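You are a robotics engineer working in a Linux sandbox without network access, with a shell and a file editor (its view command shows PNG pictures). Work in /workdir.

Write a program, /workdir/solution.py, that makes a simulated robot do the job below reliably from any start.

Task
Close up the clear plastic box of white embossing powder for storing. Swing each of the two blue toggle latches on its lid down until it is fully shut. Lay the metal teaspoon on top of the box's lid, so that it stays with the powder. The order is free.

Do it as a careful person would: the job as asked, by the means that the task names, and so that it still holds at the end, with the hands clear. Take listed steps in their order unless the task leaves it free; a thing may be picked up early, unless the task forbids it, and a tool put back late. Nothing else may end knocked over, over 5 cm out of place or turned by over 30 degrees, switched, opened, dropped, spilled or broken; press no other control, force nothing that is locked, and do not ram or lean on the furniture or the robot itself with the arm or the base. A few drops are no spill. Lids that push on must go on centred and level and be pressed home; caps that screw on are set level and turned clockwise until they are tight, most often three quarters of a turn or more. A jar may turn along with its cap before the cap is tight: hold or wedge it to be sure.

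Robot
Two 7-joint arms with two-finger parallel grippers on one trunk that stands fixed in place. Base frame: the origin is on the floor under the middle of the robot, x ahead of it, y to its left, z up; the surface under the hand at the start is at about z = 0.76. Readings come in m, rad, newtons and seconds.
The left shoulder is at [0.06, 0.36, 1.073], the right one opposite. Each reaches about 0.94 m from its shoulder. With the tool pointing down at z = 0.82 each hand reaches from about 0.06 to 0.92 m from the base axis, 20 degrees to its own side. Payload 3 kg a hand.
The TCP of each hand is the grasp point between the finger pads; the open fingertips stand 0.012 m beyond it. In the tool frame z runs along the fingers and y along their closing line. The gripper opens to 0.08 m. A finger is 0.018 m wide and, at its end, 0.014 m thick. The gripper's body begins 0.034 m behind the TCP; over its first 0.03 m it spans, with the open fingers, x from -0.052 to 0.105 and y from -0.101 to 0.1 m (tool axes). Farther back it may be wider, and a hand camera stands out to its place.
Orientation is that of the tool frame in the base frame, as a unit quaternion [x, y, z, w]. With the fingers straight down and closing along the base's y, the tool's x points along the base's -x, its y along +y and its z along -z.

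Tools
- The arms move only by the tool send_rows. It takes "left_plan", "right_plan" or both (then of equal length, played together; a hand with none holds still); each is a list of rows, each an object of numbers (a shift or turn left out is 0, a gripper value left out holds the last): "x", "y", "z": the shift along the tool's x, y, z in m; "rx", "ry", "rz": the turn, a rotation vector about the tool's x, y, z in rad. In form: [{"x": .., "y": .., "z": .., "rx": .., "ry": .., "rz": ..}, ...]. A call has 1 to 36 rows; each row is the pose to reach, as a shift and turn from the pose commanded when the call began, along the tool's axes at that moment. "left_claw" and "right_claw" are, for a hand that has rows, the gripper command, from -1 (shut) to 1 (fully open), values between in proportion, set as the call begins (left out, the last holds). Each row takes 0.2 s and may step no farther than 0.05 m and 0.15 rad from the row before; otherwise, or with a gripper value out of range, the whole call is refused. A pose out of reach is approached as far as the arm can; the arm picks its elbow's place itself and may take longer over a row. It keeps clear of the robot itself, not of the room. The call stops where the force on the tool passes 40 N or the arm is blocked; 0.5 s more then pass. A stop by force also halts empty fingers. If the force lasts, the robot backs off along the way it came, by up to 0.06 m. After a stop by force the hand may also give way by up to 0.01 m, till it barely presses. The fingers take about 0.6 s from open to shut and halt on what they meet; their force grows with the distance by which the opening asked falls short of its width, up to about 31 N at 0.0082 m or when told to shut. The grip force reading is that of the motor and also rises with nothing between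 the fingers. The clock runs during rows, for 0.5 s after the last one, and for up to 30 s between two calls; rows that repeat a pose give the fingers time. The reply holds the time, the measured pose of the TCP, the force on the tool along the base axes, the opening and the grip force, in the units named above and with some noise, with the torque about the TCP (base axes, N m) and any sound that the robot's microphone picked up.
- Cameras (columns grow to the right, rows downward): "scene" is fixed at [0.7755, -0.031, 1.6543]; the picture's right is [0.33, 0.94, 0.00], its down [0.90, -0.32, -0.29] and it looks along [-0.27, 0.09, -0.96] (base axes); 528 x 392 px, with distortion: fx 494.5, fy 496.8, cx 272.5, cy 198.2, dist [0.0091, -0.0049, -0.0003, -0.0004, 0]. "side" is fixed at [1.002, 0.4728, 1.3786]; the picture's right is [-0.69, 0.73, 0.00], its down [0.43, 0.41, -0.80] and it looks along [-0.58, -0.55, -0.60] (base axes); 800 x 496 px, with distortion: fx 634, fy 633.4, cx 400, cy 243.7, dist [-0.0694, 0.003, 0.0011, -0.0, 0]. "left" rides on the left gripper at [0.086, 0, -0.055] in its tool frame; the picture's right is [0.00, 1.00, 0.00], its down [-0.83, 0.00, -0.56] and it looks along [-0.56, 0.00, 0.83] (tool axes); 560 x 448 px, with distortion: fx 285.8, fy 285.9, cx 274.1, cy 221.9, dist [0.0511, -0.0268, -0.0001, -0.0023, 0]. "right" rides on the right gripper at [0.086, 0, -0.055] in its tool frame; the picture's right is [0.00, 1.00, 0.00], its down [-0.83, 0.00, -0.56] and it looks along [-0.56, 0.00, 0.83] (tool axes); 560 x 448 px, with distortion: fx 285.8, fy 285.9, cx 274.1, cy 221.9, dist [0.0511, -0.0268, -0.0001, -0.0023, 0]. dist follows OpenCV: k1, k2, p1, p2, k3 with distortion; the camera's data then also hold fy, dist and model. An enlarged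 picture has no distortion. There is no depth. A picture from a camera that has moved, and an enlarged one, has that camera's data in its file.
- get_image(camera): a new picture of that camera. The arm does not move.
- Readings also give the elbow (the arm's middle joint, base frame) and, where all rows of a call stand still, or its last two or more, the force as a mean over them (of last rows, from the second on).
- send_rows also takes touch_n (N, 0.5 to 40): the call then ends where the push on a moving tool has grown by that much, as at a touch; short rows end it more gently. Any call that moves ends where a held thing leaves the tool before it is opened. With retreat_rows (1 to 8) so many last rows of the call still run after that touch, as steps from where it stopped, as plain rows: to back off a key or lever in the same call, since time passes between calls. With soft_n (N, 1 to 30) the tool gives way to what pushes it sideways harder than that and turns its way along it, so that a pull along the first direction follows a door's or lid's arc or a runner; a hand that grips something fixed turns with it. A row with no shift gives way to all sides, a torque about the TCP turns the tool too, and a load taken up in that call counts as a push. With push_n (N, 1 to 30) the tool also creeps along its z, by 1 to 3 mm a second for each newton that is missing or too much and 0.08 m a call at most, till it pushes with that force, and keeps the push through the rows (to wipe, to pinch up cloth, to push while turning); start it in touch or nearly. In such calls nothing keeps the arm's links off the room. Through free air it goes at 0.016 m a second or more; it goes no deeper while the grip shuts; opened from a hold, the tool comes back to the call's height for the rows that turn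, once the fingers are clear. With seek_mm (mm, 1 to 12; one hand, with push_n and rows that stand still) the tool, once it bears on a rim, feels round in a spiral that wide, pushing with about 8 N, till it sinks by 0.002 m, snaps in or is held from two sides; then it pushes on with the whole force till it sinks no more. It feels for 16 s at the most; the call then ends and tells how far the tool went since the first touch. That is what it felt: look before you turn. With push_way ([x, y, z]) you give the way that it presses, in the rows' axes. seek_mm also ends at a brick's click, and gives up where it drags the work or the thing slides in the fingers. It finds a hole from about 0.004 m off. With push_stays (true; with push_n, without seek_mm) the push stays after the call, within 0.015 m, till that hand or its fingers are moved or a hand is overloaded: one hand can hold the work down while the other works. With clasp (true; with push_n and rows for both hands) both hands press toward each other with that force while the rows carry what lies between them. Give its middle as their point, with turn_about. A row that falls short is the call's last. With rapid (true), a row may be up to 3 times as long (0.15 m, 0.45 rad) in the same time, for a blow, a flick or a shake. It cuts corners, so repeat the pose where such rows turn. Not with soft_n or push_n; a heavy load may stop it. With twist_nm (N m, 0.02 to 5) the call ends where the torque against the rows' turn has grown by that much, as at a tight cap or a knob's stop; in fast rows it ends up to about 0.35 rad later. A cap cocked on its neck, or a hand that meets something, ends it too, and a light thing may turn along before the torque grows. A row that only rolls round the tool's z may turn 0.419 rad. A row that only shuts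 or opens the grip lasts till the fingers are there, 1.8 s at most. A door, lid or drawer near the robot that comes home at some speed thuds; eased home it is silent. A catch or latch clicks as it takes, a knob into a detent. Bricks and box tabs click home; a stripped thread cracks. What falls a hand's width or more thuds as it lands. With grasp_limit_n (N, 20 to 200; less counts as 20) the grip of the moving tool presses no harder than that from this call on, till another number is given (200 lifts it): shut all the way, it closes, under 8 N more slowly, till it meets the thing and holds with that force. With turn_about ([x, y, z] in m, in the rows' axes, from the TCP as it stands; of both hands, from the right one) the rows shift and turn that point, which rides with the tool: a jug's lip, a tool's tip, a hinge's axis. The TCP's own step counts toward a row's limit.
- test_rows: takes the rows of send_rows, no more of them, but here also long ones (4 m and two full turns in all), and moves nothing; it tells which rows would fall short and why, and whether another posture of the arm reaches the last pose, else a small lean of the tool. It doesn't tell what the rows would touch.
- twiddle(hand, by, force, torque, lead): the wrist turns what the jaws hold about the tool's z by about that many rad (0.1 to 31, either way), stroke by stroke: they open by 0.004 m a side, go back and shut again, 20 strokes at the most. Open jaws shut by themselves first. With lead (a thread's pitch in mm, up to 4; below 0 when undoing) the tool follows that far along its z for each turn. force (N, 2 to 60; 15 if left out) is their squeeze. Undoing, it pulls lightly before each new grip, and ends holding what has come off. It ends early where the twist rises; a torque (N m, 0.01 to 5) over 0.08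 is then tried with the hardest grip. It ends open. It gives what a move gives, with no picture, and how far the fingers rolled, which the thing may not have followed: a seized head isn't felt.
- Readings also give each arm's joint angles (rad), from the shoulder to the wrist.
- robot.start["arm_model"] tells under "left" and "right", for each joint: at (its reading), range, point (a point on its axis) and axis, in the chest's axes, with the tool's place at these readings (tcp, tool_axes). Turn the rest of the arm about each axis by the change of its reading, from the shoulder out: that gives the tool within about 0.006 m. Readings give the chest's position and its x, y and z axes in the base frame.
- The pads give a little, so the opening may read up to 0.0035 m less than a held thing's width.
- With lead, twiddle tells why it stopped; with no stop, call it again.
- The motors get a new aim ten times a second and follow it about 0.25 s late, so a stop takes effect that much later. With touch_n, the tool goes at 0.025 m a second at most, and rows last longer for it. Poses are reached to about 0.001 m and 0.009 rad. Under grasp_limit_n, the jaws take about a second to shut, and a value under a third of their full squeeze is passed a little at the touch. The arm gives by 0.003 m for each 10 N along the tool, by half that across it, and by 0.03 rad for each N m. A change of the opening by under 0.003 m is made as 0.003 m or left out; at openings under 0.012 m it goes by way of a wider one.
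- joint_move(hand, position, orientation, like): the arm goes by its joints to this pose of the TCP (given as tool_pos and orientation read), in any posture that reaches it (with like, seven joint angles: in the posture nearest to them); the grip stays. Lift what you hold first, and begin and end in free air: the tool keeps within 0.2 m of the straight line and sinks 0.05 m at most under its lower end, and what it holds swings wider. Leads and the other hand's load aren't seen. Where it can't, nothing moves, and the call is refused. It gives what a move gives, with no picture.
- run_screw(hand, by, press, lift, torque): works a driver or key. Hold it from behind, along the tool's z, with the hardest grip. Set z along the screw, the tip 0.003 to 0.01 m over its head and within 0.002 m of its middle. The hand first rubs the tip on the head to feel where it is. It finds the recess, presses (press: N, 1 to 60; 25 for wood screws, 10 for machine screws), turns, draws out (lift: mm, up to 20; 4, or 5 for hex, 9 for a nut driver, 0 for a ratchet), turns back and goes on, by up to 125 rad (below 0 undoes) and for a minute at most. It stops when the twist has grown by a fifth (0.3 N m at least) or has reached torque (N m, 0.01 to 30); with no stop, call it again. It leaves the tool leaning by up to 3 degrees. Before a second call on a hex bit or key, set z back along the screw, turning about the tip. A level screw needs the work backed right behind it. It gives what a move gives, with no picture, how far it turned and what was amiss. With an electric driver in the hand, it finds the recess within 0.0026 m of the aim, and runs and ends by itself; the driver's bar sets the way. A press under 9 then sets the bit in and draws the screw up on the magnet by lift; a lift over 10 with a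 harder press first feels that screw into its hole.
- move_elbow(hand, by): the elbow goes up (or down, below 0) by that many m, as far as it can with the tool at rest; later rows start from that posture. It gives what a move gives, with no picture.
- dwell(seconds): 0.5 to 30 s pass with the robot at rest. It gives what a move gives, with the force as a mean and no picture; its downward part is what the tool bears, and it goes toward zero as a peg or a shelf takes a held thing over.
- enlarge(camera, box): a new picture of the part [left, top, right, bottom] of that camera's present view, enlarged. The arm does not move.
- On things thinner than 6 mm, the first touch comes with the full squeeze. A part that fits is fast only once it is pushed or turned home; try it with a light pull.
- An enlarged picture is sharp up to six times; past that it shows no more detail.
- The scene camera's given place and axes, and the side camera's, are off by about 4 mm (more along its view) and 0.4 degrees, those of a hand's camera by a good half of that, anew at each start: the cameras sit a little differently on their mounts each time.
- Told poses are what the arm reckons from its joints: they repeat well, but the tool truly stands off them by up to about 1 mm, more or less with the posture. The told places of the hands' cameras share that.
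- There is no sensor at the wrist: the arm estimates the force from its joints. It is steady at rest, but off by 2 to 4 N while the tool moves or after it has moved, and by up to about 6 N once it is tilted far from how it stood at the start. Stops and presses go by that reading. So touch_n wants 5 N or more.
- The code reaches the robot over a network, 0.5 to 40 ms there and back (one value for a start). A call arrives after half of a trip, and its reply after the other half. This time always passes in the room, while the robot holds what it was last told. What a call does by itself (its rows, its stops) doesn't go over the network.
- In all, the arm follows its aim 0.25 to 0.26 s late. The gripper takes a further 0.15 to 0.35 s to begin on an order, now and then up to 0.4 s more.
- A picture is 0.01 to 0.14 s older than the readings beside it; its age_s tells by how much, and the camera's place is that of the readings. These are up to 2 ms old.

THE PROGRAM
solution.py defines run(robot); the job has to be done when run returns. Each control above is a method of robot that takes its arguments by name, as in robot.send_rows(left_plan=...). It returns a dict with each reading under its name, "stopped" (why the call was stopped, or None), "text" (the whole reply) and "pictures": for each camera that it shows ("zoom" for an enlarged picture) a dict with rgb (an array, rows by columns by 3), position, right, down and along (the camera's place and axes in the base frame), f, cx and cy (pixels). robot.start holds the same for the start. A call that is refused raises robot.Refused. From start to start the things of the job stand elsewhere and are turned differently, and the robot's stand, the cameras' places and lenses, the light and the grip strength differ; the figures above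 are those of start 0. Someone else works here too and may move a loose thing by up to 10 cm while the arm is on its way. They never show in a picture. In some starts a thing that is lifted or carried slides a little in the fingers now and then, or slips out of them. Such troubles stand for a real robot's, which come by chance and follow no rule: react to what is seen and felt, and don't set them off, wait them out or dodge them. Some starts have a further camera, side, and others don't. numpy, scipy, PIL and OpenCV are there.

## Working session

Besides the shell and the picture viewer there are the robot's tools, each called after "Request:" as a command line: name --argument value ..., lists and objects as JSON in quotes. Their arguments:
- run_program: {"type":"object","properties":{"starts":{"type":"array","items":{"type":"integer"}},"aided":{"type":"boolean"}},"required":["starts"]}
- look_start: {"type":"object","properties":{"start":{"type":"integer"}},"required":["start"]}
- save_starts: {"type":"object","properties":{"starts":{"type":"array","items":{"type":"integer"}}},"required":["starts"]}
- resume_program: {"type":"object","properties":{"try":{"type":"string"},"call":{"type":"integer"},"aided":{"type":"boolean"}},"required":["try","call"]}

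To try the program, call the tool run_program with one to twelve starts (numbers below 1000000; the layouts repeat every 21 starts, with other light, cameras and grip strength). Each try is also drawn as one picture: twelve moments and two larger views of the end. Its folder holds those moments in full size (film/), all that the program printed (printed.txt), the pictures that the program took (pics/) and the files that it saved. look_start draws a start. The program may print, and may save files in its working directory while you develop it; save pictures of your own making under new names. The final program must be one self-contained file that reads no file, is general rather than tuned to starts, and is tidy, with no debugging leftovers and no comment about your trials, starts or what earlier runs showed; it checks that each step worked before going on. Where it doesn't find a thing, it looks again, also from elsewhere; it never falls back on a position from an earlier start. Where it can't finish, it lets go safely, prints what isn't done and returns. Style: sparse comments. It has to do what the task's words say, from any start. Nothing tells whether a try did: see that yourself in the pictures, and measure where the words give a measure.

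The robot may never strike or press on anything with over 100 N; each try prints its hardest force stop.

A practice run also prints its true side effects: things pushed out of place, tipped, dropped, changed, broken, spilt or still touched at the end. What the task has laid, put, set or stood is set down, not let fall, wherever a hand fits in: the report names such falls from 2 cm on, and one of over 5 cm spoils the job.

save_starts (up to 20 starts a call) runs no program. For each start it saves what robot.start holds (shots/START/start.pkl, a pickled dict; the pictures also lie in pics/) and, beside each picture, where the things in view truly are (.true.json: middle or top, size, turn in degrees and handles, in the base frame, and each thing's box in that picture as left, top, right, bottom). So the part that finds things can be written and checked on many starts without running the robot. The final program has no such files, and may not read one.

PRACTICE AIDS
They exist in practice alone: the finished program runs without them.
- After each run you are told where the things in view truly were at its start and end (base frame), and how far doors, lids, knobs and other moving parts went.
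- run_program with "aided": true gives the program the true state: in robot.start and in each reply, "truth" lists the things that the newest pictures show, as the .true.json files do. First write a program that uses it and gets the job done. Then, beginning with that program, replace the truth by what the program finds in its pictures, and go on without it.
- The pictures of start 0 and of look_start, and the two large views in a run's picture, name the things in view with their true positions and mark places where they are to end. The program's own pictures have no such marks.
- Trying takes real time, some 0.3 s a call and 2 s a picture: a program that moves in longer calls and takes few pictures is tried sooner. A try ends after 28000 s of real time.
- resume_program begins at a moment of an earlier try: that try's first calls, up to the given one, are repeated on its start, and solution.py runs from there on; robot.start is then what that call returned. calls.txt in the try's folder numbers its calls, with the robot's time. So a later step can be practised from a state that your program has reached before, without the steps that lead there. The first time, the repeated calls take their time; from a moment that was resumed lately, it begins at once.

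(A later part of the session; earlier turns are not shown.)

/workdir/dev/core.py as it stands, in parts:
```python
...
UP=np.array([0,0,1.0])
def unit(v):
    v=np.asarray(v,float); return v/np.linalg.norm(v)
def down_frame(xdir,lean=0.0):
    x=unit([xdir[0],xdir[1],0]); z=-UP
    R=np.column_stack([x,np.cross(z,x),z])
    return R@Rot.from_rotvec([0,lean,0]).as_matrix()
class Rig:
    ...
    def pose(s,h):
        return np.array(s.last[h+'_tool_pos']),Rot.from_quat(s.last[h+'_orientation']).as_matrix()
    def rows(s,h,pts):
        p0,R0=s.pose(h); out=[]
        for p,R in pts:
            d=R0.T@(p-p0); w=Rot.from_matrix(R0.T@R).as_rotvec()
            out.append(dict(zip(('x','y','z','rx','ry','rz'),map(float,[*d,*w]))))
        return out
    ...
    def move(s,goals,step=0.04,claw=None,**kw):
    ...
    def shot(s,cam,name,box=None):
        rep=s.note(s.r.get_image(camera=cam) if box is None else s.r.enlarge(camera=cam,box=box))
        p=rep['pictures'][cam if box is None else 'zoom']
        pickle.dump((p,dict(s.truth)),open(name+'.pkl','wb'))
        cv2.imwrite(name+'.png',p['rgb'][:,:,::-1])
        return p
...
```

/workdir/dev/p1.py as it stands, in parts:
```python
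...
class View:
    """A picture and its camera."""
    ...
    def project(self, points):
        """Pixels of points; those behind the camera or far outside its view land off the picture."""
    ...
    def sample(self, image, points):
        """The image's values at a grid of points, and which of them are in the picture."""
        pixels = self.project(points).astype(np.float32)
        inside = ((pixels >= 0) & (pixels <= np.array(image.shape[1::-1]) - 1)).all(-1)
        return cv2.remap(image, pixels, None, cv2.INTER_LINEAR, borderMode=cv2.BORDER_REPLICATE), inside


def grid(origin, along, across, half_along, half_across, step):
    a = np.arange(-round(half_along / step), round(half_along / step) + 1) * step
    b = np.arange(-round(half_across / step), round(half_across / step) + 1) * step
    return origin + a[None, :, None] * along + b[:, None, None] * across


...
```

```bash
cd /workdir; cat dev/core.py > solution.py; cat >> solution.py <<'E'
def fr(psi): return down_frame([-np.cos(psi),-np.sin(psi)])
def wrap(a,p=2*np.pi): return (a+p/2)%p-p/2
def run(robot):
    g=Rig(robot)
    pickle.dump(robot.start,open('start.pkl','wb'))
    T=g.truth
    pl=np.array(T['left powder box latch']['pivot']); pr=np.array(T['right powder box latch']['pivot'])
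    u=unit((pl-pr)*[1,1,0]); v=np.cross(UP,u); c=(pl+pr)/2
    P={'left':(pl,u),'right':(pr,-u)}
    def at(d,h): return {k:(p+o*(d+0.009)+UP*(h+0.012),down_frame(o)) for k,(p,o) in P.items()}
    def both(n):
        g.shot('left','l'+n); g.shot('right','r'+n)
    g.move(at(0.0,0.12)); both('open')
    g.move(at(0.009,0.018),claw=-0.3); both('pre')
    g.move(at(0.009,0.0),step=0.003)
    g.move(at(0.0,0.12),claw=1); both('half')
    g.move(at(0.009,0.018),claw=-0.3)
    rep=g.move(at(0.009,-0.018),step=0.004,touch_n=8); print([l for l in rep['text'].split('\n') if 'heard' in l],rep.get('heard'))
    rep=g.move(at(0.002,-0.018),step=0.001,touch_n=6); print(rep['text'])
    g.move(at(0.02,-0.018),step=0.005)
    g.move(at(0.0,0.12),claw=1); both('shut')
    park={'left':(np.array([0.5,0.42,1.0]),fr(0)),'right':(np.array([0.5,-0.42,1.0]),fr(0))}
    g.move(park); g.shot('scene','parked')
    sp=np.array(T['teaspoon']['centre']); yaw=np.radians(T['teaspoon']['yaw'])
    h='left' if sp[1]>0 else 'right'
    sh=np.array([0.06,0.36 if h=='left' else -0.36]); az=np.arctan2(sp[1]-sh[1],sp[0]-sh[0])
    psi=az+wrap(yaw-az,np.pi); R=fr(psi); ax=np.array([np.cos(yaw),np.sin(yaw),0])
    grip=sp-0.004*ax; grip[2]=0.76+0.012
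    t=robot.test_rows(**{h+'_plan':g.rows(h,[(grip+UP*0.12,R),(grip,R)])}); print(t)
    t=robot.test_rows(**{h+'_plan':g.rows(h,[(grip+UP*0.12,R),(np.array([0.1,sh[1]*0.8,0.8]),R),(np.array([1.2,0,0.8]),R)])}); print(t)
    g.move({h:(grip+UP*0.12,R)}); g.shot(h,'sp_hi')
    sp=np.array(T['teaspoon']['centre']); yaw=np.radians(T['teaspoon']['yaw']); print('spoon',sp,yaw)
    psi=az+wrap(yaw-az,np.pi); R=fr(psi); ax=np.array([np.cos(yaw),np.sin(yaw),0]); grip=sp-0.004*ax; grip[2]=0.76+0.012
    g.move({h:(grip+UP*0.04,R)},claw=0); g.shot(h,'sp_mid')
    sp=np.array(T['teaspoon']['centre']); yaw=np.radians(T['teaspoon']['yaw']); print('spoon',sp,yaw)
    psi=az+wrap(yaw-az,np.pi); R=fr(psi); ax=np.array([np.cos(yaw),np.sin(yaw),0]); grip=sp-0.004*ax; grip[2]=0.76+0.012
    g.move({h:(grip+UP*0.012,R)})
    rep=g.move({h:(grip-UP*0.008,R)},step=0.002,touch_n=6); print('touch',rep[h+'_tool_pos'])
    g.move({h:(grip+UP*0.002,R)}); g.shot(h,'sp_lo')
    rep=g.move({h:(grip+UP*0.002,R)},claw=-1); print('grip',rep[h+'_grip_width'],rep[h+'_grasp_force'],T['teaspoon'])
    g.shot(h,'sp_grip'); print(T['teaspoon'])
    rep=g.move({h:(grip+UP*0.09,R)},step=0.015); print('grip',rep[h+'_grip_width'],rep[h+'_grasp_force'])
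    g.shot(h,'sp_lift'); print(T['teaspoon'])
    az=np.arctan2(c[1]-sh[1],c[0]-sh[0]); psi=az+wrap(np.arctan2(u[1],u[0])-az,np.pi); R=fr(psi)
    rep=g.move({h:(c+UP*0.045,R)},step=0.025); print('grip',rep[h+'_grip_width'],rep[h+'_grasp_force'])
    g.shot(h,'sp_over'); print(T['teaspoon'])
    rep=g.move({h:(c+UP*0.022,R)},step=0.01)
    rep=g.move({h:(c+UP*0.005,R)},step=0.002,touch_n=6); print('touch',rep[h+'_tool_pos'])
    g.shot(h,'sp_down'); print(T['teaspoon'])
    p=g.pose(h)[0]
    g.move({h:(p,R)},claw=-0.3)
    g.move({h:(p+UP*0.03,R)},step=0.01)
    g.move({h:(p+UP*0.14,R)},claw=1); g.shot(h,'done'); print(T['teaspoon'])
    g.move(park); g.shot('scene','end')
E
```

```text
(no output)
```

Request:
run_program --starts '[6]' --aided true

```text
start 6: the program crashed; ended at 27 s after 27 calls; force stops 0; side effects: none; picture: runs/007_start6/film.png
truly, at the start (base frame, m): right powder box latch middle [0.724, -0.069, 0.821], turned to 100.0 degrees (shut 0.0, open 100.0); left powder box latch middle [0.637, 0.103, 0.821], turned to 100.0 degrees (shut 0.0, open 100.0); teaspoon middle [0.261, -0.23, 0.767], turned 104.0 degrees; powder box lid middle [0.681, 0.017, 0.815], turned -63.0 degrees; heat tool switch middle [0.678, -0.277, 0.792], turned to -0.0 degrees (shut 0.0, open -22.0); heat tool middle [0.712, -0.3, 0.792], turned 10.0 degrees; large clear stamp middle [0.595, -0.205, 0.769], turned -82.0 degrees; anti-static powder brush middle [0.742, -0.131, 0.778], turned 13.0 degrees; wire stand middle [0.777, -0.289, 0.773], turned to -0.0 degrees (shut 0.0, open 62.0); craft mat middle [0.75, -0.15, 0.761], turned -90.0 degrees; cross-lock tweezers middle [0.757, -0.391, 0.77], turned -6.0 degrees; tweezer arm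 middle [0.739, -0.397, 0.768], turned to -0.0 degrees (shut 0.0, open 4.0); brush cap middle [0.748, -0.077, 0.774], turned 13.0 degrees; heart tag middle [0.803, -0.144, 0.763], turned -69.0 degrees; powder tray middle [0.665, 0.27, 0.77], turned -4.0 degrees; embossing powder box middle [0.681, 0.017, 0.789], turned -63.0 degrees
truly, at the end (base frame, m): right powder box latch middle [0.723, -0.066, 0.811], turned to -0.0 degrees (shut 0.0, open 100.0); left powder box latch middle [0.64, 0.1, 0.811], turned to -0.0 degrees (shut 0.0, open 100.0); teaspoon middle [0.261, -0.23, 0.767], turned 104.0 degrees; powder box lid middle [0.681, 0.017, 0.815], turned -63.0 degrees; piece of twine middle [0.541, 0.518, 0.761]; scrap paper middle [0.675, 0.42, 0.76], its own corners [[0.598, 0.468, 0.76], [0.604, 0.364, 0.76], [0.752, 0.371, 0.76], [0.746, 0.476, 0.76]], 100% lying open; powder tray middle [0.665, 0.27, 0.77], turned -4.0 degrees; large clear stamp middle [0.595, -0.205, 0.769], turned -82.0 degrees; heat tool switch middle [0.678, -0.277, 0.792], turned to -0.0 degrees (shut 0.0, open -22.0); heat tool middle [0.712, -0.3, 0.792], turned 10.0 degrees; stamp scrubber middle [0.88, 0.47, 0.767], turned -94.0 degrees
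truly, parts that move: right powder box latch turns from 0 (shut) to 100 (open) degrees: 100 at the start, -0 to 100 on the way, -0 at the end; left powder box latch turns from 0 (shut) to 100 (open) degrees: 100 at the start, 0 to 100 on the way, -0 at the end; heat tool switch turns from 0 (shut) to -22 (open) degrees: -0 at the start, -0 to -0 on the way, -0 at the end; wire stand turns from 0 (shut) to 62 (open) degrees: -0 at the start, -0 to -0 on the way, -0 at the end; tweezer arm turns from 0 (shut) to 4 (open) degrees: -0 at the start, -0 to -0 on the way, -0 at the end
'foot_top_z': [0.763, 0.821]}, {'name': 'powder tray', 'centre': [0.665, 0.27, 0.77], 'size': [0.16, 0.11, 0.02], 'yaw': -4.0, 'tilt': 0, 'foot_top_z': [0.76, 0.78]}, {'name': 'large clear stamp', 'centre': [0.595, -0.205, 0.769], 'size': [0.065, 0.065, 0.013], 'yaw': -82.0, 'tilt': 0, 'foot_top_z': [0.763, 0.776]}, {'name': 'tweezer arm', 'centre': [0.739, -0.397, 0.768], 'moves': 'turns', 'axis': [0.0, 0.0, 1.0], 'pivot': [0.687, -0.386, 0.768], 'now': -0.0, 'shut_open': [0.0, 4.0]}, {'name': 'cross-lock tweezers', 'centre': [0.757, -0.391, 0.77], 'size': [0.164, 0.014, 0.014], 'yaw': -6.0, 'tilt': 0, 'foot_top_z': [0.763, 0.776]}, {'name': 'dust cloth', 'centre': [0.665, 0.595, 0.761], 'corners': [[0.749, 0.667, 0.762], [0.592, 0.68, 0.761], [0.579, 0.523, 0.764], [0.735, 0.509, 0.764]], 'top_z': 0.764, 'own_corners': [[0.592, 0.68, 0.761], [0.579, 0.523, 0.764], [0.735, 0.509, 0.764], [0.749, 0.667, 0.762]], 'lies_open': 1.0}, {'name': 'heat tool cord', 'centre': [0.768, -0.554, 0.768], 'corners': [[1.063, -0.71, 0.824], [0.551, -0.33, 0.788], [0.513, -0.45, 0.763], [1.063, -0.71, 0.824]], 'top_z': 0.824}, {'name': 'wire stand', 'centre': [0.777, -0.289, 0.773], 'moves': 'turns', 'axis': [0.18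, -0.98, 0.0], 'pivot': [0.781, -0.288, 0.792], 'now': -0.0, 'shut_open': [0.0, 62.0]}, {'name': 'gel pen', 'centre': [0.603, -0.725, 0.764], 'size': [0.009, 0.012, 0.137], 'yaw': -92.0, 'tilt': 90, 'foot_top_z': [0.757, 0.77]}], 'pictures': {}}
move None {'right': ([0.03, -0.0241, 0.0137], [0.0, 0.2, 1.7])}
spoon [ 0.261 -0.23   0.767] 1.8151424220741028
move None {'right': ([0.0297, -0.023, 0.0919], [0.7, 0.0, 1.5])}
spoon [ 0.261 -0.23   0.767] 1.8151424220741028
move None {'right': ([0.0293, -0.0203, 0.1098], [0.8, 0.1, 0.5])}
Traceback (most recent call last):
  File "solution.py", line 87, in run
    rep=g.move({h:(grip-UP*0.008,R)},step=0.002,touch_n=6); print('touch',rep[h+'_tool_pos'])
  File "solution.py", line 36, in move
    rep=s.note(s.r.send_rows(**a,**kw))
               ~~~~~~~~~~~~~^^^^^^^^^^
Refused: the rows must be a list of 1 to 36 entries
```

```bash
cd /workdir/runs/007_start6; cut -c1-700 printed.txt | grep -v '^left_\|^right_\|^chest' | head -40; grep -n "left_tool_pos\|right_tool_pos\|ft_force" printed.txt | cut -c1-100
```

```text
move None {'left': ([0.0, 0.0001, 0.0001], [0.6, 0.6, 2.4]), 'right': ([-0.0002, 0.0006, 0.0006], [-0.5, 0.3, 0.6])}
move None {'left': ([0.0002, -0.0004, -0.0007], [-0.8, 3.0, 1.5]), 'right': ([-0.0, -0.0, 0.0], [-0.4, -0.5, 1.7])}
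move None {'left': ([-0.0006, 0.0002, 0.0002], [1.2, 0.9, 1.3]), 'right': ([0.0003, -0.0, -0.0003], [0.2, 1.8, 0.9])}
move None {'left': ([0.0009, 0.0001, 0.0004], [1.1, 0.1, 1.9]), 'right': ([-0.0005, 0.0002, -0.0001], [-0.1, 0.4, 1.6])}
move None {'left': ([-0.0002, -0.0002, -0.0004], [1.4, 1.6, 1.1]), 'right': ([-0.0001, -0.001, -0.0003], [1.6, 1.2, 0.6])}
move None {'left': ([-0.0003, 0.0005, 0.0005], [1.7, 0.6, 2.1]), 'right': ([0.0008, 0.0003, 0.0006], [0.0, 0.2, 1.5])}
['heard: click, click'] click, click
move stopped in row 8 (left hand): the force on the tool changed by as much as was asked; the commanded pose now lies on the row's line, as far along as the tool got {'left': ([-0.0007, 0.0024, -0.0004], [-0.9, -0.6, 0.7]), 'right': ([0.0022, -0.003, 0.0005], [-0.3, 1.2, 1.8])}
clock: 15.0
left joints allow a turn about the tool's z of: [3.491, -3.142]
right joints allow a turn about the tool's z of: [4.014, -2.443]
stopped in row 8 (left hand): the force on the tool changed by as much as was asked; the commanded pose now lies on the row's line, as far along as the tool got
move None {'left': ([-0.0002, -0.0, 0.0006], [1.7, -1.7, 3.2]), 'right': ([-0.0002, -0.0004, -0.0006], [-1.1, 0.9, 1.1])}
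move None {'left': ([0.0012, -0.0002, -0.0004], [0.6, 1.0, 0.8]), 'right': ([-0.0007, 0.0001, -0.0003], [-0.9, 2.5, 0.0])}
move None {'left': ([-0.0005, 0.0003, 0.0004], [1.0, 0.0, 0.6]), 'right': ([-0.0015, 0.0011, 0.0015], [0.3, 0.9, 0.5])}
{'stopped': None, 'text': 'right hand would fall short: row 1, 2 (row 1: joint 2, 4 at its end (1 is at the shoulder); short by 0.041 m and 0.227 rad; another posture of the arm reaches the last pose)', 'right hand would fall short': 'row 1, 2 (row 1: joint 2, 4 at its end (1 is at the shoulder); short by 0.041 m and 0.227 rad; another posture of the arm reaches the last pose)', 'truth': [{'name': 'right powder box latch', 'centre': [0.723, -0.066, 0.811], 'handles': [[0.724, -0.069, 0.803]], 'moves': 'turns', 'axis': [-0.89, -0.45, 0.0], 'pivot': [0.722, -0.064, 0.818], 'now': -0.0, 'shut_open': [0.0, 100.0]}, {'name': 'left powder box latch', 'centre': [0.64, 0.1, 0.811], 'handles': [[0.63
{'stopped': None, 'text': 'right hand would fall short: row 1, 2, 3 (row 1: joint 2, 4 at its end (1 is at the shoulder); short by 0.041 m and 0.227 rad; no clear posture reaches the last pose from here)', 'right hand would fall short': 'row 1, 2, 3 (row 1: joint 2, 4 at its end (1 is at the shoulder); short by 0.041 m and 0.227 rad; no clear posture reaches the last pose from here)', 'truth': [{'name': 'right powder box latch', 'centre': [0.723, -0.066, 0.811], 'handles': [[0.724, -0.069, 0.803]], 'moves': 'turns', 'axis': [-0.89, -0.45, 0.0], 'pivot': [0.722, -0.064, 0.818], 'now': -0.0, 'shut_open': [0.0, 100.0]}, {'name': 'left powder box latch', 'centre': [0.64, 0.1, 0.811], 'handles': 
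move None {'right': ([0.03, -0.0241, 0.0137], [0.0, 0.2, 1.7])}
spoon [ 0.261 -0.23   0.767] 1.8151424220741028
move None {'right': ([0.0297, -0.023, 0.0919], [0.7, 0.0, 1.5])}
spoon [ 0.261 -0.23   0.767] 1.8151424220741028
move None {'right': ([0.0293, -0.0203, 0.1098], [0.8, 0.1, 0.5])}
Traceback (most recent call last):
  File "solution.py", line 87, in run
    rep=g.move({h:(grip-UP*0.008,R)},step=0.002,touch_n=6); print('touch',rep[h+'_tool_pos'])
  File "solution.py", line 36, in move
    rep=s.note(s.r.send_rows(**a,**kw))
               ~~~~~~~~~~~~~^^^^^^^^^^
Refused: the rows must be a list of 1 to 36 entries
10:left_tool_pos: [0.6344, 0.1102, 0.8116]
12:left_ft_force: [-0.9, -0.6, 0.7]
18:right_tool_pos: [0.7281, -0.0768, 0.8125]
20:right_ft_force: [-0.3, 1.2, 1.8]
```

```bash
cd /workdir; python3 - <<'E'
s=open('solution.py').read()
s=s.replace("h='left' if sp[1]>0 else 'right'","h=min(('left','right'),key=lambda k:abs(np.hypot(sp[0]-0.06,sp[1]-(0.36 if k=='left' else -0.36))-0.5)); print(h)")
s=s.replace("print(t)","print(t['text'])").replace("print(rep['text'])","print(rep['left_tool_pos'])")
s=s.replace("T['teaspoon'])\n","[T['teaspoon'][k] for k in ('centre','yaw','tilt','foot_top_z')])\n")
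open('solution.py','w').write(s)
E
```

```text
(no output)
```

Request:
run_program --starts '[6]' --aided true

```text
start 6: the program ran to its end; ended at 48 s after 44 calls; force stops 0; side effects: none; picture: runs/008_start6/film.png
truly, at the start (base frame, m): right powder box latch middle [0.724, -0.069, 0.821], turned to 100.0 degrees (shut 0.0, open 100.0); left powder box latch middle [0.637, 0.103, 0.821], turned to 100.0 degrees (shut 0.0, open 100.0); teaspoon middle [0.261, -0.23, 0.767], turned 104.0 degrees; powder box lid middle [0.681, 0.017, 0.815], turned -63.0 degrees; heat tool switch middle [0.678, -0.277, 0.792], turned to -0.0 degrees (shut 0.0, open -22.0); heat tool middle [0.712, -0.3, 0.792], turned 10.0 degrees; large clear stamp middle [0.595, -0.205, 0.769], turned -82.0 degrees; anti-static powder brush middle [0.742, -0.131, 0.778], turned 13.0 degrees; wire stand middle [0.777, -0.289, 0.773], turned to -0.0 degrees (shut 0.0, open 62.0); craft mat middle [0.75, -0.15, 0.761], turned -90.0 degrees; cross-lock tweezers middle [0.757, -0.391, 0.77], turned -6.0 degrees; tweezer arm middle [0.739, -0.397, 0.768], turned to -0.0 degrees (shut 0.0, open 4.0); brush cap middle [0.748, -0.077, 0.774], turned 13.0 degrees; heart tag middle [0.803, -0.144, 0.763], turned -69.0 degrees; powder tray middle [0.665, 0.27, 0.77], turned -4.0 degrees; embossing powder box middle [0.681, 0.017, 0.789], turned -63.0 degrees
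truly, at the end (base frame, m): right powder box latch middle [0.723, -0.066, 0.811], turned to -0.0 degrees (shut 0.0, open 100.0); left powder box latch middle [0.639, 0.1, 0.811], turned to -0.0 degrees (shut 0.0, open 100.0); teaspoon middle [0.678, 0.019, 0.826], turned 116.0 degrees; powder box lid middle [0.681, 0.017, 0.815], turned -63.0 degrees; piece of twine middle [0.541, 0.518, 0.761]; scrap paper middle [0.675, 0.42, 0.76], its own corners [[0.598, 0.468, 0.76], [0.604, 0.364, 0.76], [0.752, 0.371, 0.76], [0.746, 0.476, 0.76]], 100% lying open; heat tool switch middle [0.678, -0.277, 0.792], turned to -0.0 degrees (shut 0.0, open -22.0); heat tool middle [0.712, -0.3, 0.792], turned 10.0 degrees; powder tray middle [0.665, 0.27, 0.77], turned -4.0 degrees; large clear stamp middle [0.595, -0.205, 0.769], turned -82.0 degrees; tweezer arm middle [0.739, -0.397, 0.768], turned to -0.0 degrees (shut 0.0, open 4.0); cross-lock tweezers middle [0.757, -0.391, 0.77], turned -6.0 degrees; heat tool cord middle [0.768, -0.554, 0.768]; wire stand middle [0.777, -0.289, 0.773], turned to -0.0 degrees (shut 0.0, open 62.0); gel pen middle [0.603, -0.725, 0.764], turned -92.0 degrees; anti-static powder brush middle [0.742, -0.131, 0.778], turned 13.0 degrees
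truly, parts that move: right powder box latch turns from 0 (shut) to 100 (open) degrees: 100 at the start, -0 to 100 on the way, -0 at the end; left powder box latch turns from 0 (shut) to 100 (open) degrees: 100 at the start, -0 to 100 on the way, -0 at the end; heat tool switch turns from 0 (shut) to -22 (open) degrees: -0 at the start, -0 to -0 on the way, -0 at the end; wire stand turns from 0 (shut) to 62 (open) degrees: -0 at the start, -0 to -0 on the way, -0 at the end; tweezer arm turns from 0 (shut) to 4 (open) degrees: -0 at the start, -0 to -0 on the way, -0 at the end
ar along as the tool got {'left': ([-0.001, 0.0027, 0.0004], [0.0, 1.5, 2.4]), 'right': ([0.0016, -0.003, 0.0004], [0.0, 1.0, 0.9])}
[0.6341, 0.1105, 0.8124]
move None {'left': ([-0.0002, -0.0002, 0.0003], [1.3, -1.6, 4.0]), 'right': ([0.0006, 0.0002, -0.0006], [-0.5, 1.1, 0.6])}
move None {'left': ([0.0001, -0.0008, -0.0011], [0.2, 1.1, 0.3]), 'right': ([-0.0017, -0.0009, -0.0006], [-0.9, 1.8, -0.1])}
move None {'left': ([-0.0017, -0.0006, 0.0013], [1.3, 0.1, 0.8]), 'right': ([0.0002, -0.0009, -0.0009], [-0.2, 0.5, 0.2])}
left
every row is in reach
left hand would fall short: row 2, 3 (row 2: joint 4 at its end (1 is at the shoulder); short by 0.174 m and 0.0 rad; no clear posture reaches the last pose from here)
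move None {'left': ([0.0003, 0.0005, -0.0011], [1.2, 1.5, 2.5])}
spoon [ 0.261 -0.23   0.767] 1.8151424220741028
move None {'left': ([-0.0004, -0.0004, 0.0003], [0.2, 0.9, 2.6])}
spoon [ 0.261 -0.23   0.767] 1.8151424220741028
move None {'left': ([-0.0006, -0.0001, -0.0004], [0.3, 0.5, 1.2])}
move stopped in row 8 (left hand): the force on the tool changed by as much as was asked; the commanded pose now lies on the row's line, as far along as the tool got {'left': ([0.0001, 0.0003, 0.0088], [-0.7, 1.1, 2.7])}
touch [0.2621, -0.2336, 0.7728]
move None {'left': ([0.0002, -0.0006, -0.0004], [-0.1, 0.5, 1.6])}
move None {'left': ([-0.0001, 0.0007, 0.0], [0.7, 1.1, 1.2])}
grip 0.0053 33.8 [[0.26, -0.23, 0.768], 103.0, 1, [0.76, 0.775]]
[[0.26, -0.23, 0.768], 103.0, 1, [0.76, 0.775]]
move None {'left': ([-0.0007, 0.0001, 0.0003], [1.7, -0.2, 1.8])}
grip 0.0053 33.9
[[0.26, -0.23, 0.856], 104.0, 1, [0.848, 0.864]]
move None {'left': ([0.001, -0.0001, -0.0007], [0.2, 0.2, 1.1])}
grip 0.0053 33.9
[[0.679, 0.019, 0.856], 116.0, 1, [0.848, 0.863]]
move None {'left': ([-0.0008, 0.0004, -0.0002], [0.6, 1.0, 1.3])}
move stopped in row 7 (left hand): the force on the tool changed by as much as was asked; the commanded pose now lies on the row's line, as far along as the tool got {'left': ([0.0, -0.0006, 0.0092], [0.8, 1.0, 3.0])}
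touch [0.6805, 0.0164, 0.8322]
[[0.678, 0.019, 0.826], 116.0, 1, [0.818, 0.833]]
move None {'left': ([0.0, 0.0, 0.0], [0.8, 1.3, 2.7])}
move None {'left': ([-0.0002, 0.0, -0.0], [0.1, -0.6, 1.2])}
move None {'left': ([0.0001, 0.0014, -0.0007], [0.9, -0.1, 1.2])}
[[0.678, 0.019, 0.826], 116.0, 0, [0.819, 0.833]]
move None {'left': ([-0.0003, -0.0006, -0.0005], [0.1, 0.4, 2.8]), 'right': ([-0.0001, -0.0004, -0.0002], [0.3, -0.7, -0.7])}
```

```bash
cd /workdir/runs/008_start6; python3 - <<'E'
import cv2,numpy as np,glob
fs=['lopen','lhalf','lshut','rshut','sp_hi','sp_mid','sp_grip','sp_lift','sp_over','done','parked','end']
ims=[cv2.resize(cv2.imread(f+'.png'),(420,336),interpolation=cv2.INTER_AREA) for f in fs]
cv2.imwrite('/workdir/dev/v.png',np.vstack([np.hstack(ims[i:i+4]) for i in range(0,12,4)]))
E
```

```text
(no output)
```

View /workdir/dev/v.png

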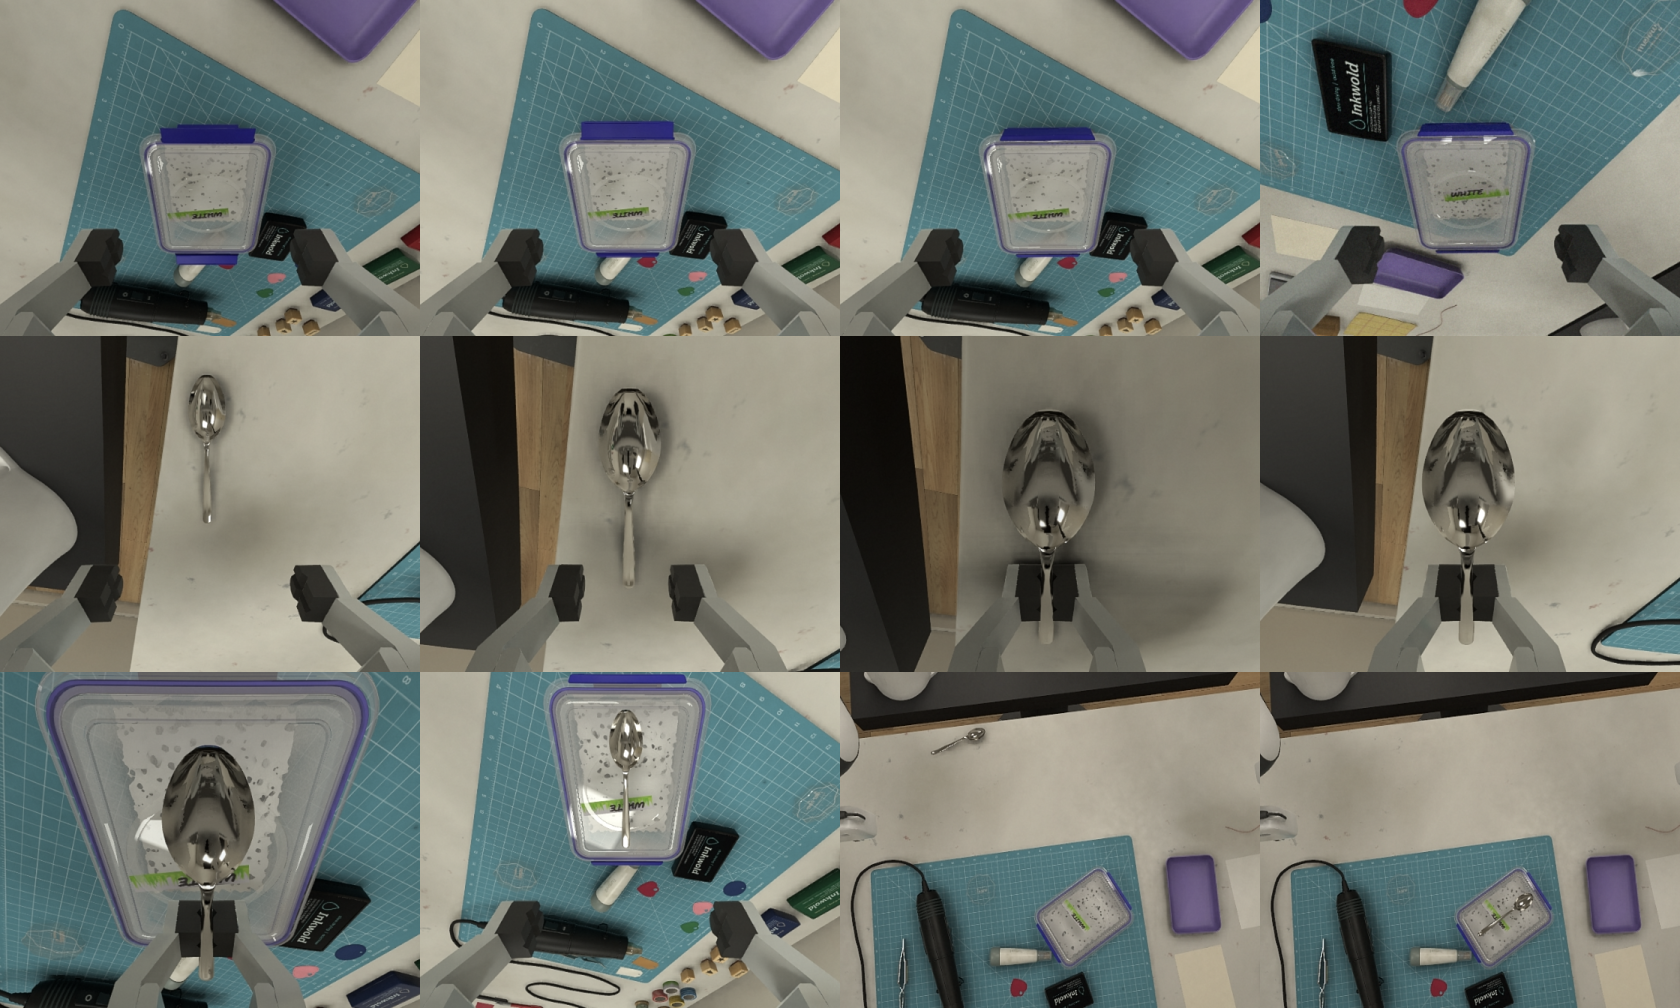

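```bash
cd /workdir; cat > dev/data.py <<'E'
import sys,pickle,json,glob; sys.path.insert(0,'/workdir/dev')
import numpy as np
def start(s):
    st=pickle.load(open(f'/workdir/shots/{s}/start.pkl','rb')); T={}
    for f in glob.glob(f'/workdir/shots/{s}/pics/*.true.json'):
        for t in json.load(open(f))['things']: T[t['name']]=t
    return st,T
def sheet(ims,cols,path='/workdir/dev/v.png',size=None):
    import cv2
    ims=[i if i.ndim==3 else cv2.cvtColor(np.uint8(np.clip(i,0,1)*255),cv2.COLOR_GRAY2BGR) for i in ims]
    size=size or ims[0].shape[1::-1]
    ims=[cv2.resize(i,size,interpolation=cv2.INTER_AREA) for i in ims]
    while len(ims)%cols: ims.append(ims[0]*0)
    cv2.imwrite(path,np.vstack([np.hstack(ims[i:i+cols]) for i in range(0,len(ims),cols)]))
E
python3 - <<'E'
import sys; sys.path.insert(0,'/workdir/dev')
from p1 import *; from data import *
np.set_printoptions(precision=2,suppress=True,linewidth=150)
def feats(c):
    c=np.asarray(c,float); r,g,b=c.T
    return np.stack([(b-np.maximum(r,g))/(b+10),(r-g)/(b+10),b],-1)
def white(rgb):
    px=rgb[::4,::4].reshape(-1,3).astype(float); mx=px.max(1); mn=px.min(1)
    k=(mx-mn<0.3*mx)&(mx>60)&(mx<250)
    w=np.median(px[k]/px[k].mean(1,keepdims=True),0); return w
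D={}
for s in range(61):
    st,T=start(s)
    for cam,p in st['pictures'].items():
        v=View(p); w=white(v.rgb)
        names={t['name']:t for t in json.load(open(f'shots/{s}/pics/000_{cam}.true.json'))['things']}
        for n,t in names.items():
            if n in('left powder box latch','right powder box latch','powder tray'):
                X=np.array(t['centre'])+[0,0,0.002 if 'latch' in n else -0.008]
                q=v.project(X).round().astype(int)
                if 2<q[0]<v.rgb.shape[1]-2 and 2<q[1]<v.rgb.shape[0]-2:
                    c=v.rgb[q[1],q[0]].astype(float)
                    D.setdefault(('latch' if 'latch' in n else n,cam),[]).append([*feats(c),*feats(c/w)[:2],*w])
for k,a in sorted(D.items()):
    a=np.array(a); a=a[a[:,0]>0.2]; print(k,len(a)); print(np.percentile(a,[2,10,50,90,98],axis=0))
E
```

```text
('latch', 'left') 88
[[  0.53  -0.01  86.74   0.56  -0.01   0.96   1.     0.92]
 [  0.59  -0.01 108.7    0.62   0.     0.99   1.     0.93]
 [  0.64   0.02 134.5    0.66   0.01   1.03   1.01   0.96]
 [  0.67   0.03 165.     0.68   0.02   1.05   1.02   1.01]
 [  0.69   0.05 191.04   0.69   0.04   1.07   1.03   1.04]]
('latch', 'right') 70
[[  0.6   -0.01 123.9    0.66  -0.     0.97   0.99   0.9 ]
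 [  0.62   0.   130.     0.66   0.     0.99   1.     0.92]
 [  0.67   0.02 155.     0.68   0.01   1.02   1.01   0.97]
 [  0.69   0.03 183.2    0.7    0.02   1.07   1.03   0.99]
 [  0.71   0.04 197.72   0.71   0.03   1.09   1.03   1.02]]
('latch', 'scene') 122
[[  0.43  -0.09 106.     0.45  -0.08   0.97   0.99   0.92]
 [  0.52  -0.02 119.1    0.55  -0.01   0.99   1.     0.93]
 [  0.6    0.01 145.     0.63   0.     1.03   1.01   0.97]
 [  0.65   0.03 168.8    0.67   0.01   1.06   1.02   1.  ]
 [  0.67   0.04 180.32   0.68   0.02   1.07   1.02   1.02]]
('latch', 'side') 122
[[  0.42  -0.03 105.52   0.45  -0.03   0.96   1.     0.89]
 [  0.57  -0.01 123.1    0.59  -0.     0.98   1.     0.93]
 [  0.62   0.01 149.     0.64   0.     1.02   1.01   0.97]
 [  0.67   0.03 173.     0.68   0.01   1.06   1.02   1.02]
 [  0.69   0.04 184.48   0.69   0.02   1.09   1.03   1.03]]
('powder tray', 'left') 55
[[  0.2    0.04 106.08   0.27   0.07   0.96   1.     0.93]
 [  0.21   0.06 123.     0.28   0.07   0.99   1.     0.94]
 [  0.25   0.09 142.     0.29   0.08   1.03   1.01   0.97]
 [  0.3    0.11 167.6    0.3    0.08   1.05   1.02   1.01]
 [  0.34   0.12 182.44   0.31   0.09   1.05   1.03   1.04]]
('powder tray', 'scene') 38
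[[  0.2    0.04 117.     0.25   0.06   0.97   0.99   0.94]
 [  0.21   0.06 122.     0.26   0.07   0.99   1.     0.95]
 [  0.24   0.08 146.5    0.28   0.07   1.02   1.01   0.98]
 [  0.29   0.11 169.     0.29   0.08   1.04   1.02   1.  ]
 [  0.31   0.12 192.3    0.3    0.08   1.05   1.02   1.01]]
('powder tray', 'side') 35
[[  0.2    0.03 123.04   0.25   0.06   0.95   1.     0.94]
 [  0.21   0.06 130.8    0.27   0.07   0.98   1.     0.94]
 [  0.24   0.08 148.     0.28   0.08   1.02   1.01   0.97]
 [  0.3    0.11 178.     0.3    0.08   1.04   1.02   1.01]
 [  0.33   0.11 193.16   0.3    0.09   1.05   1.02   1.03]]
```

```bash
cd /workdir; python3 - <<'E'
import sys; sys.path.insert(0,'/workdir/dev')
from p1 import *; from data import *
def bal(rgb):
    px=rgb[::4,::4].reshape(-1,3).astype(np.float32); mx=px.max(1); mn=px.min(1)
    k=(mx-mn<0.3*mx)&(mx>60)&(mx<250)
    w=np.median(px[k]/px[k].mean(1,keepdims=True),0); return rgb.astype(np.float32)/w
def violet(rgb):
    r,g,b=np.moveaxis(bal(rgb),-1,0); return np.clip((b-g-0.6*np.abs(g-r))/(b+15),0,1).astype(np.float32)
ims=[]
def show(p,T,step=0.0006):
    v=View(p); c=np.array(T['powder box lid']['centre']); a=np.radians(-63); u=np.array([np.cos(a),np.sin(a),0]); w=np.cross(UP,u)
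    G=grid(c*[1,1,0]+UP*0.816,u,w,0.125,0.085,step)
    ims.append(v.sample(violet(v.rgb),G)[0]*1.6)
for s,c in ((0,'scene'),(8,'scene'),(24,'scene'),(16,'side'),(3,'right'),(13,'left')):
    st,T=start(s); show(st['pictures'][c],T)
for n in ('parked','lopen','lshut','rshut','sp_over','done'):
    show(*pickle.load(open(f'runs/008_start6/{n}.pkl','rb')))
sheet(ims,4)
E
```

```text
(no output)
```

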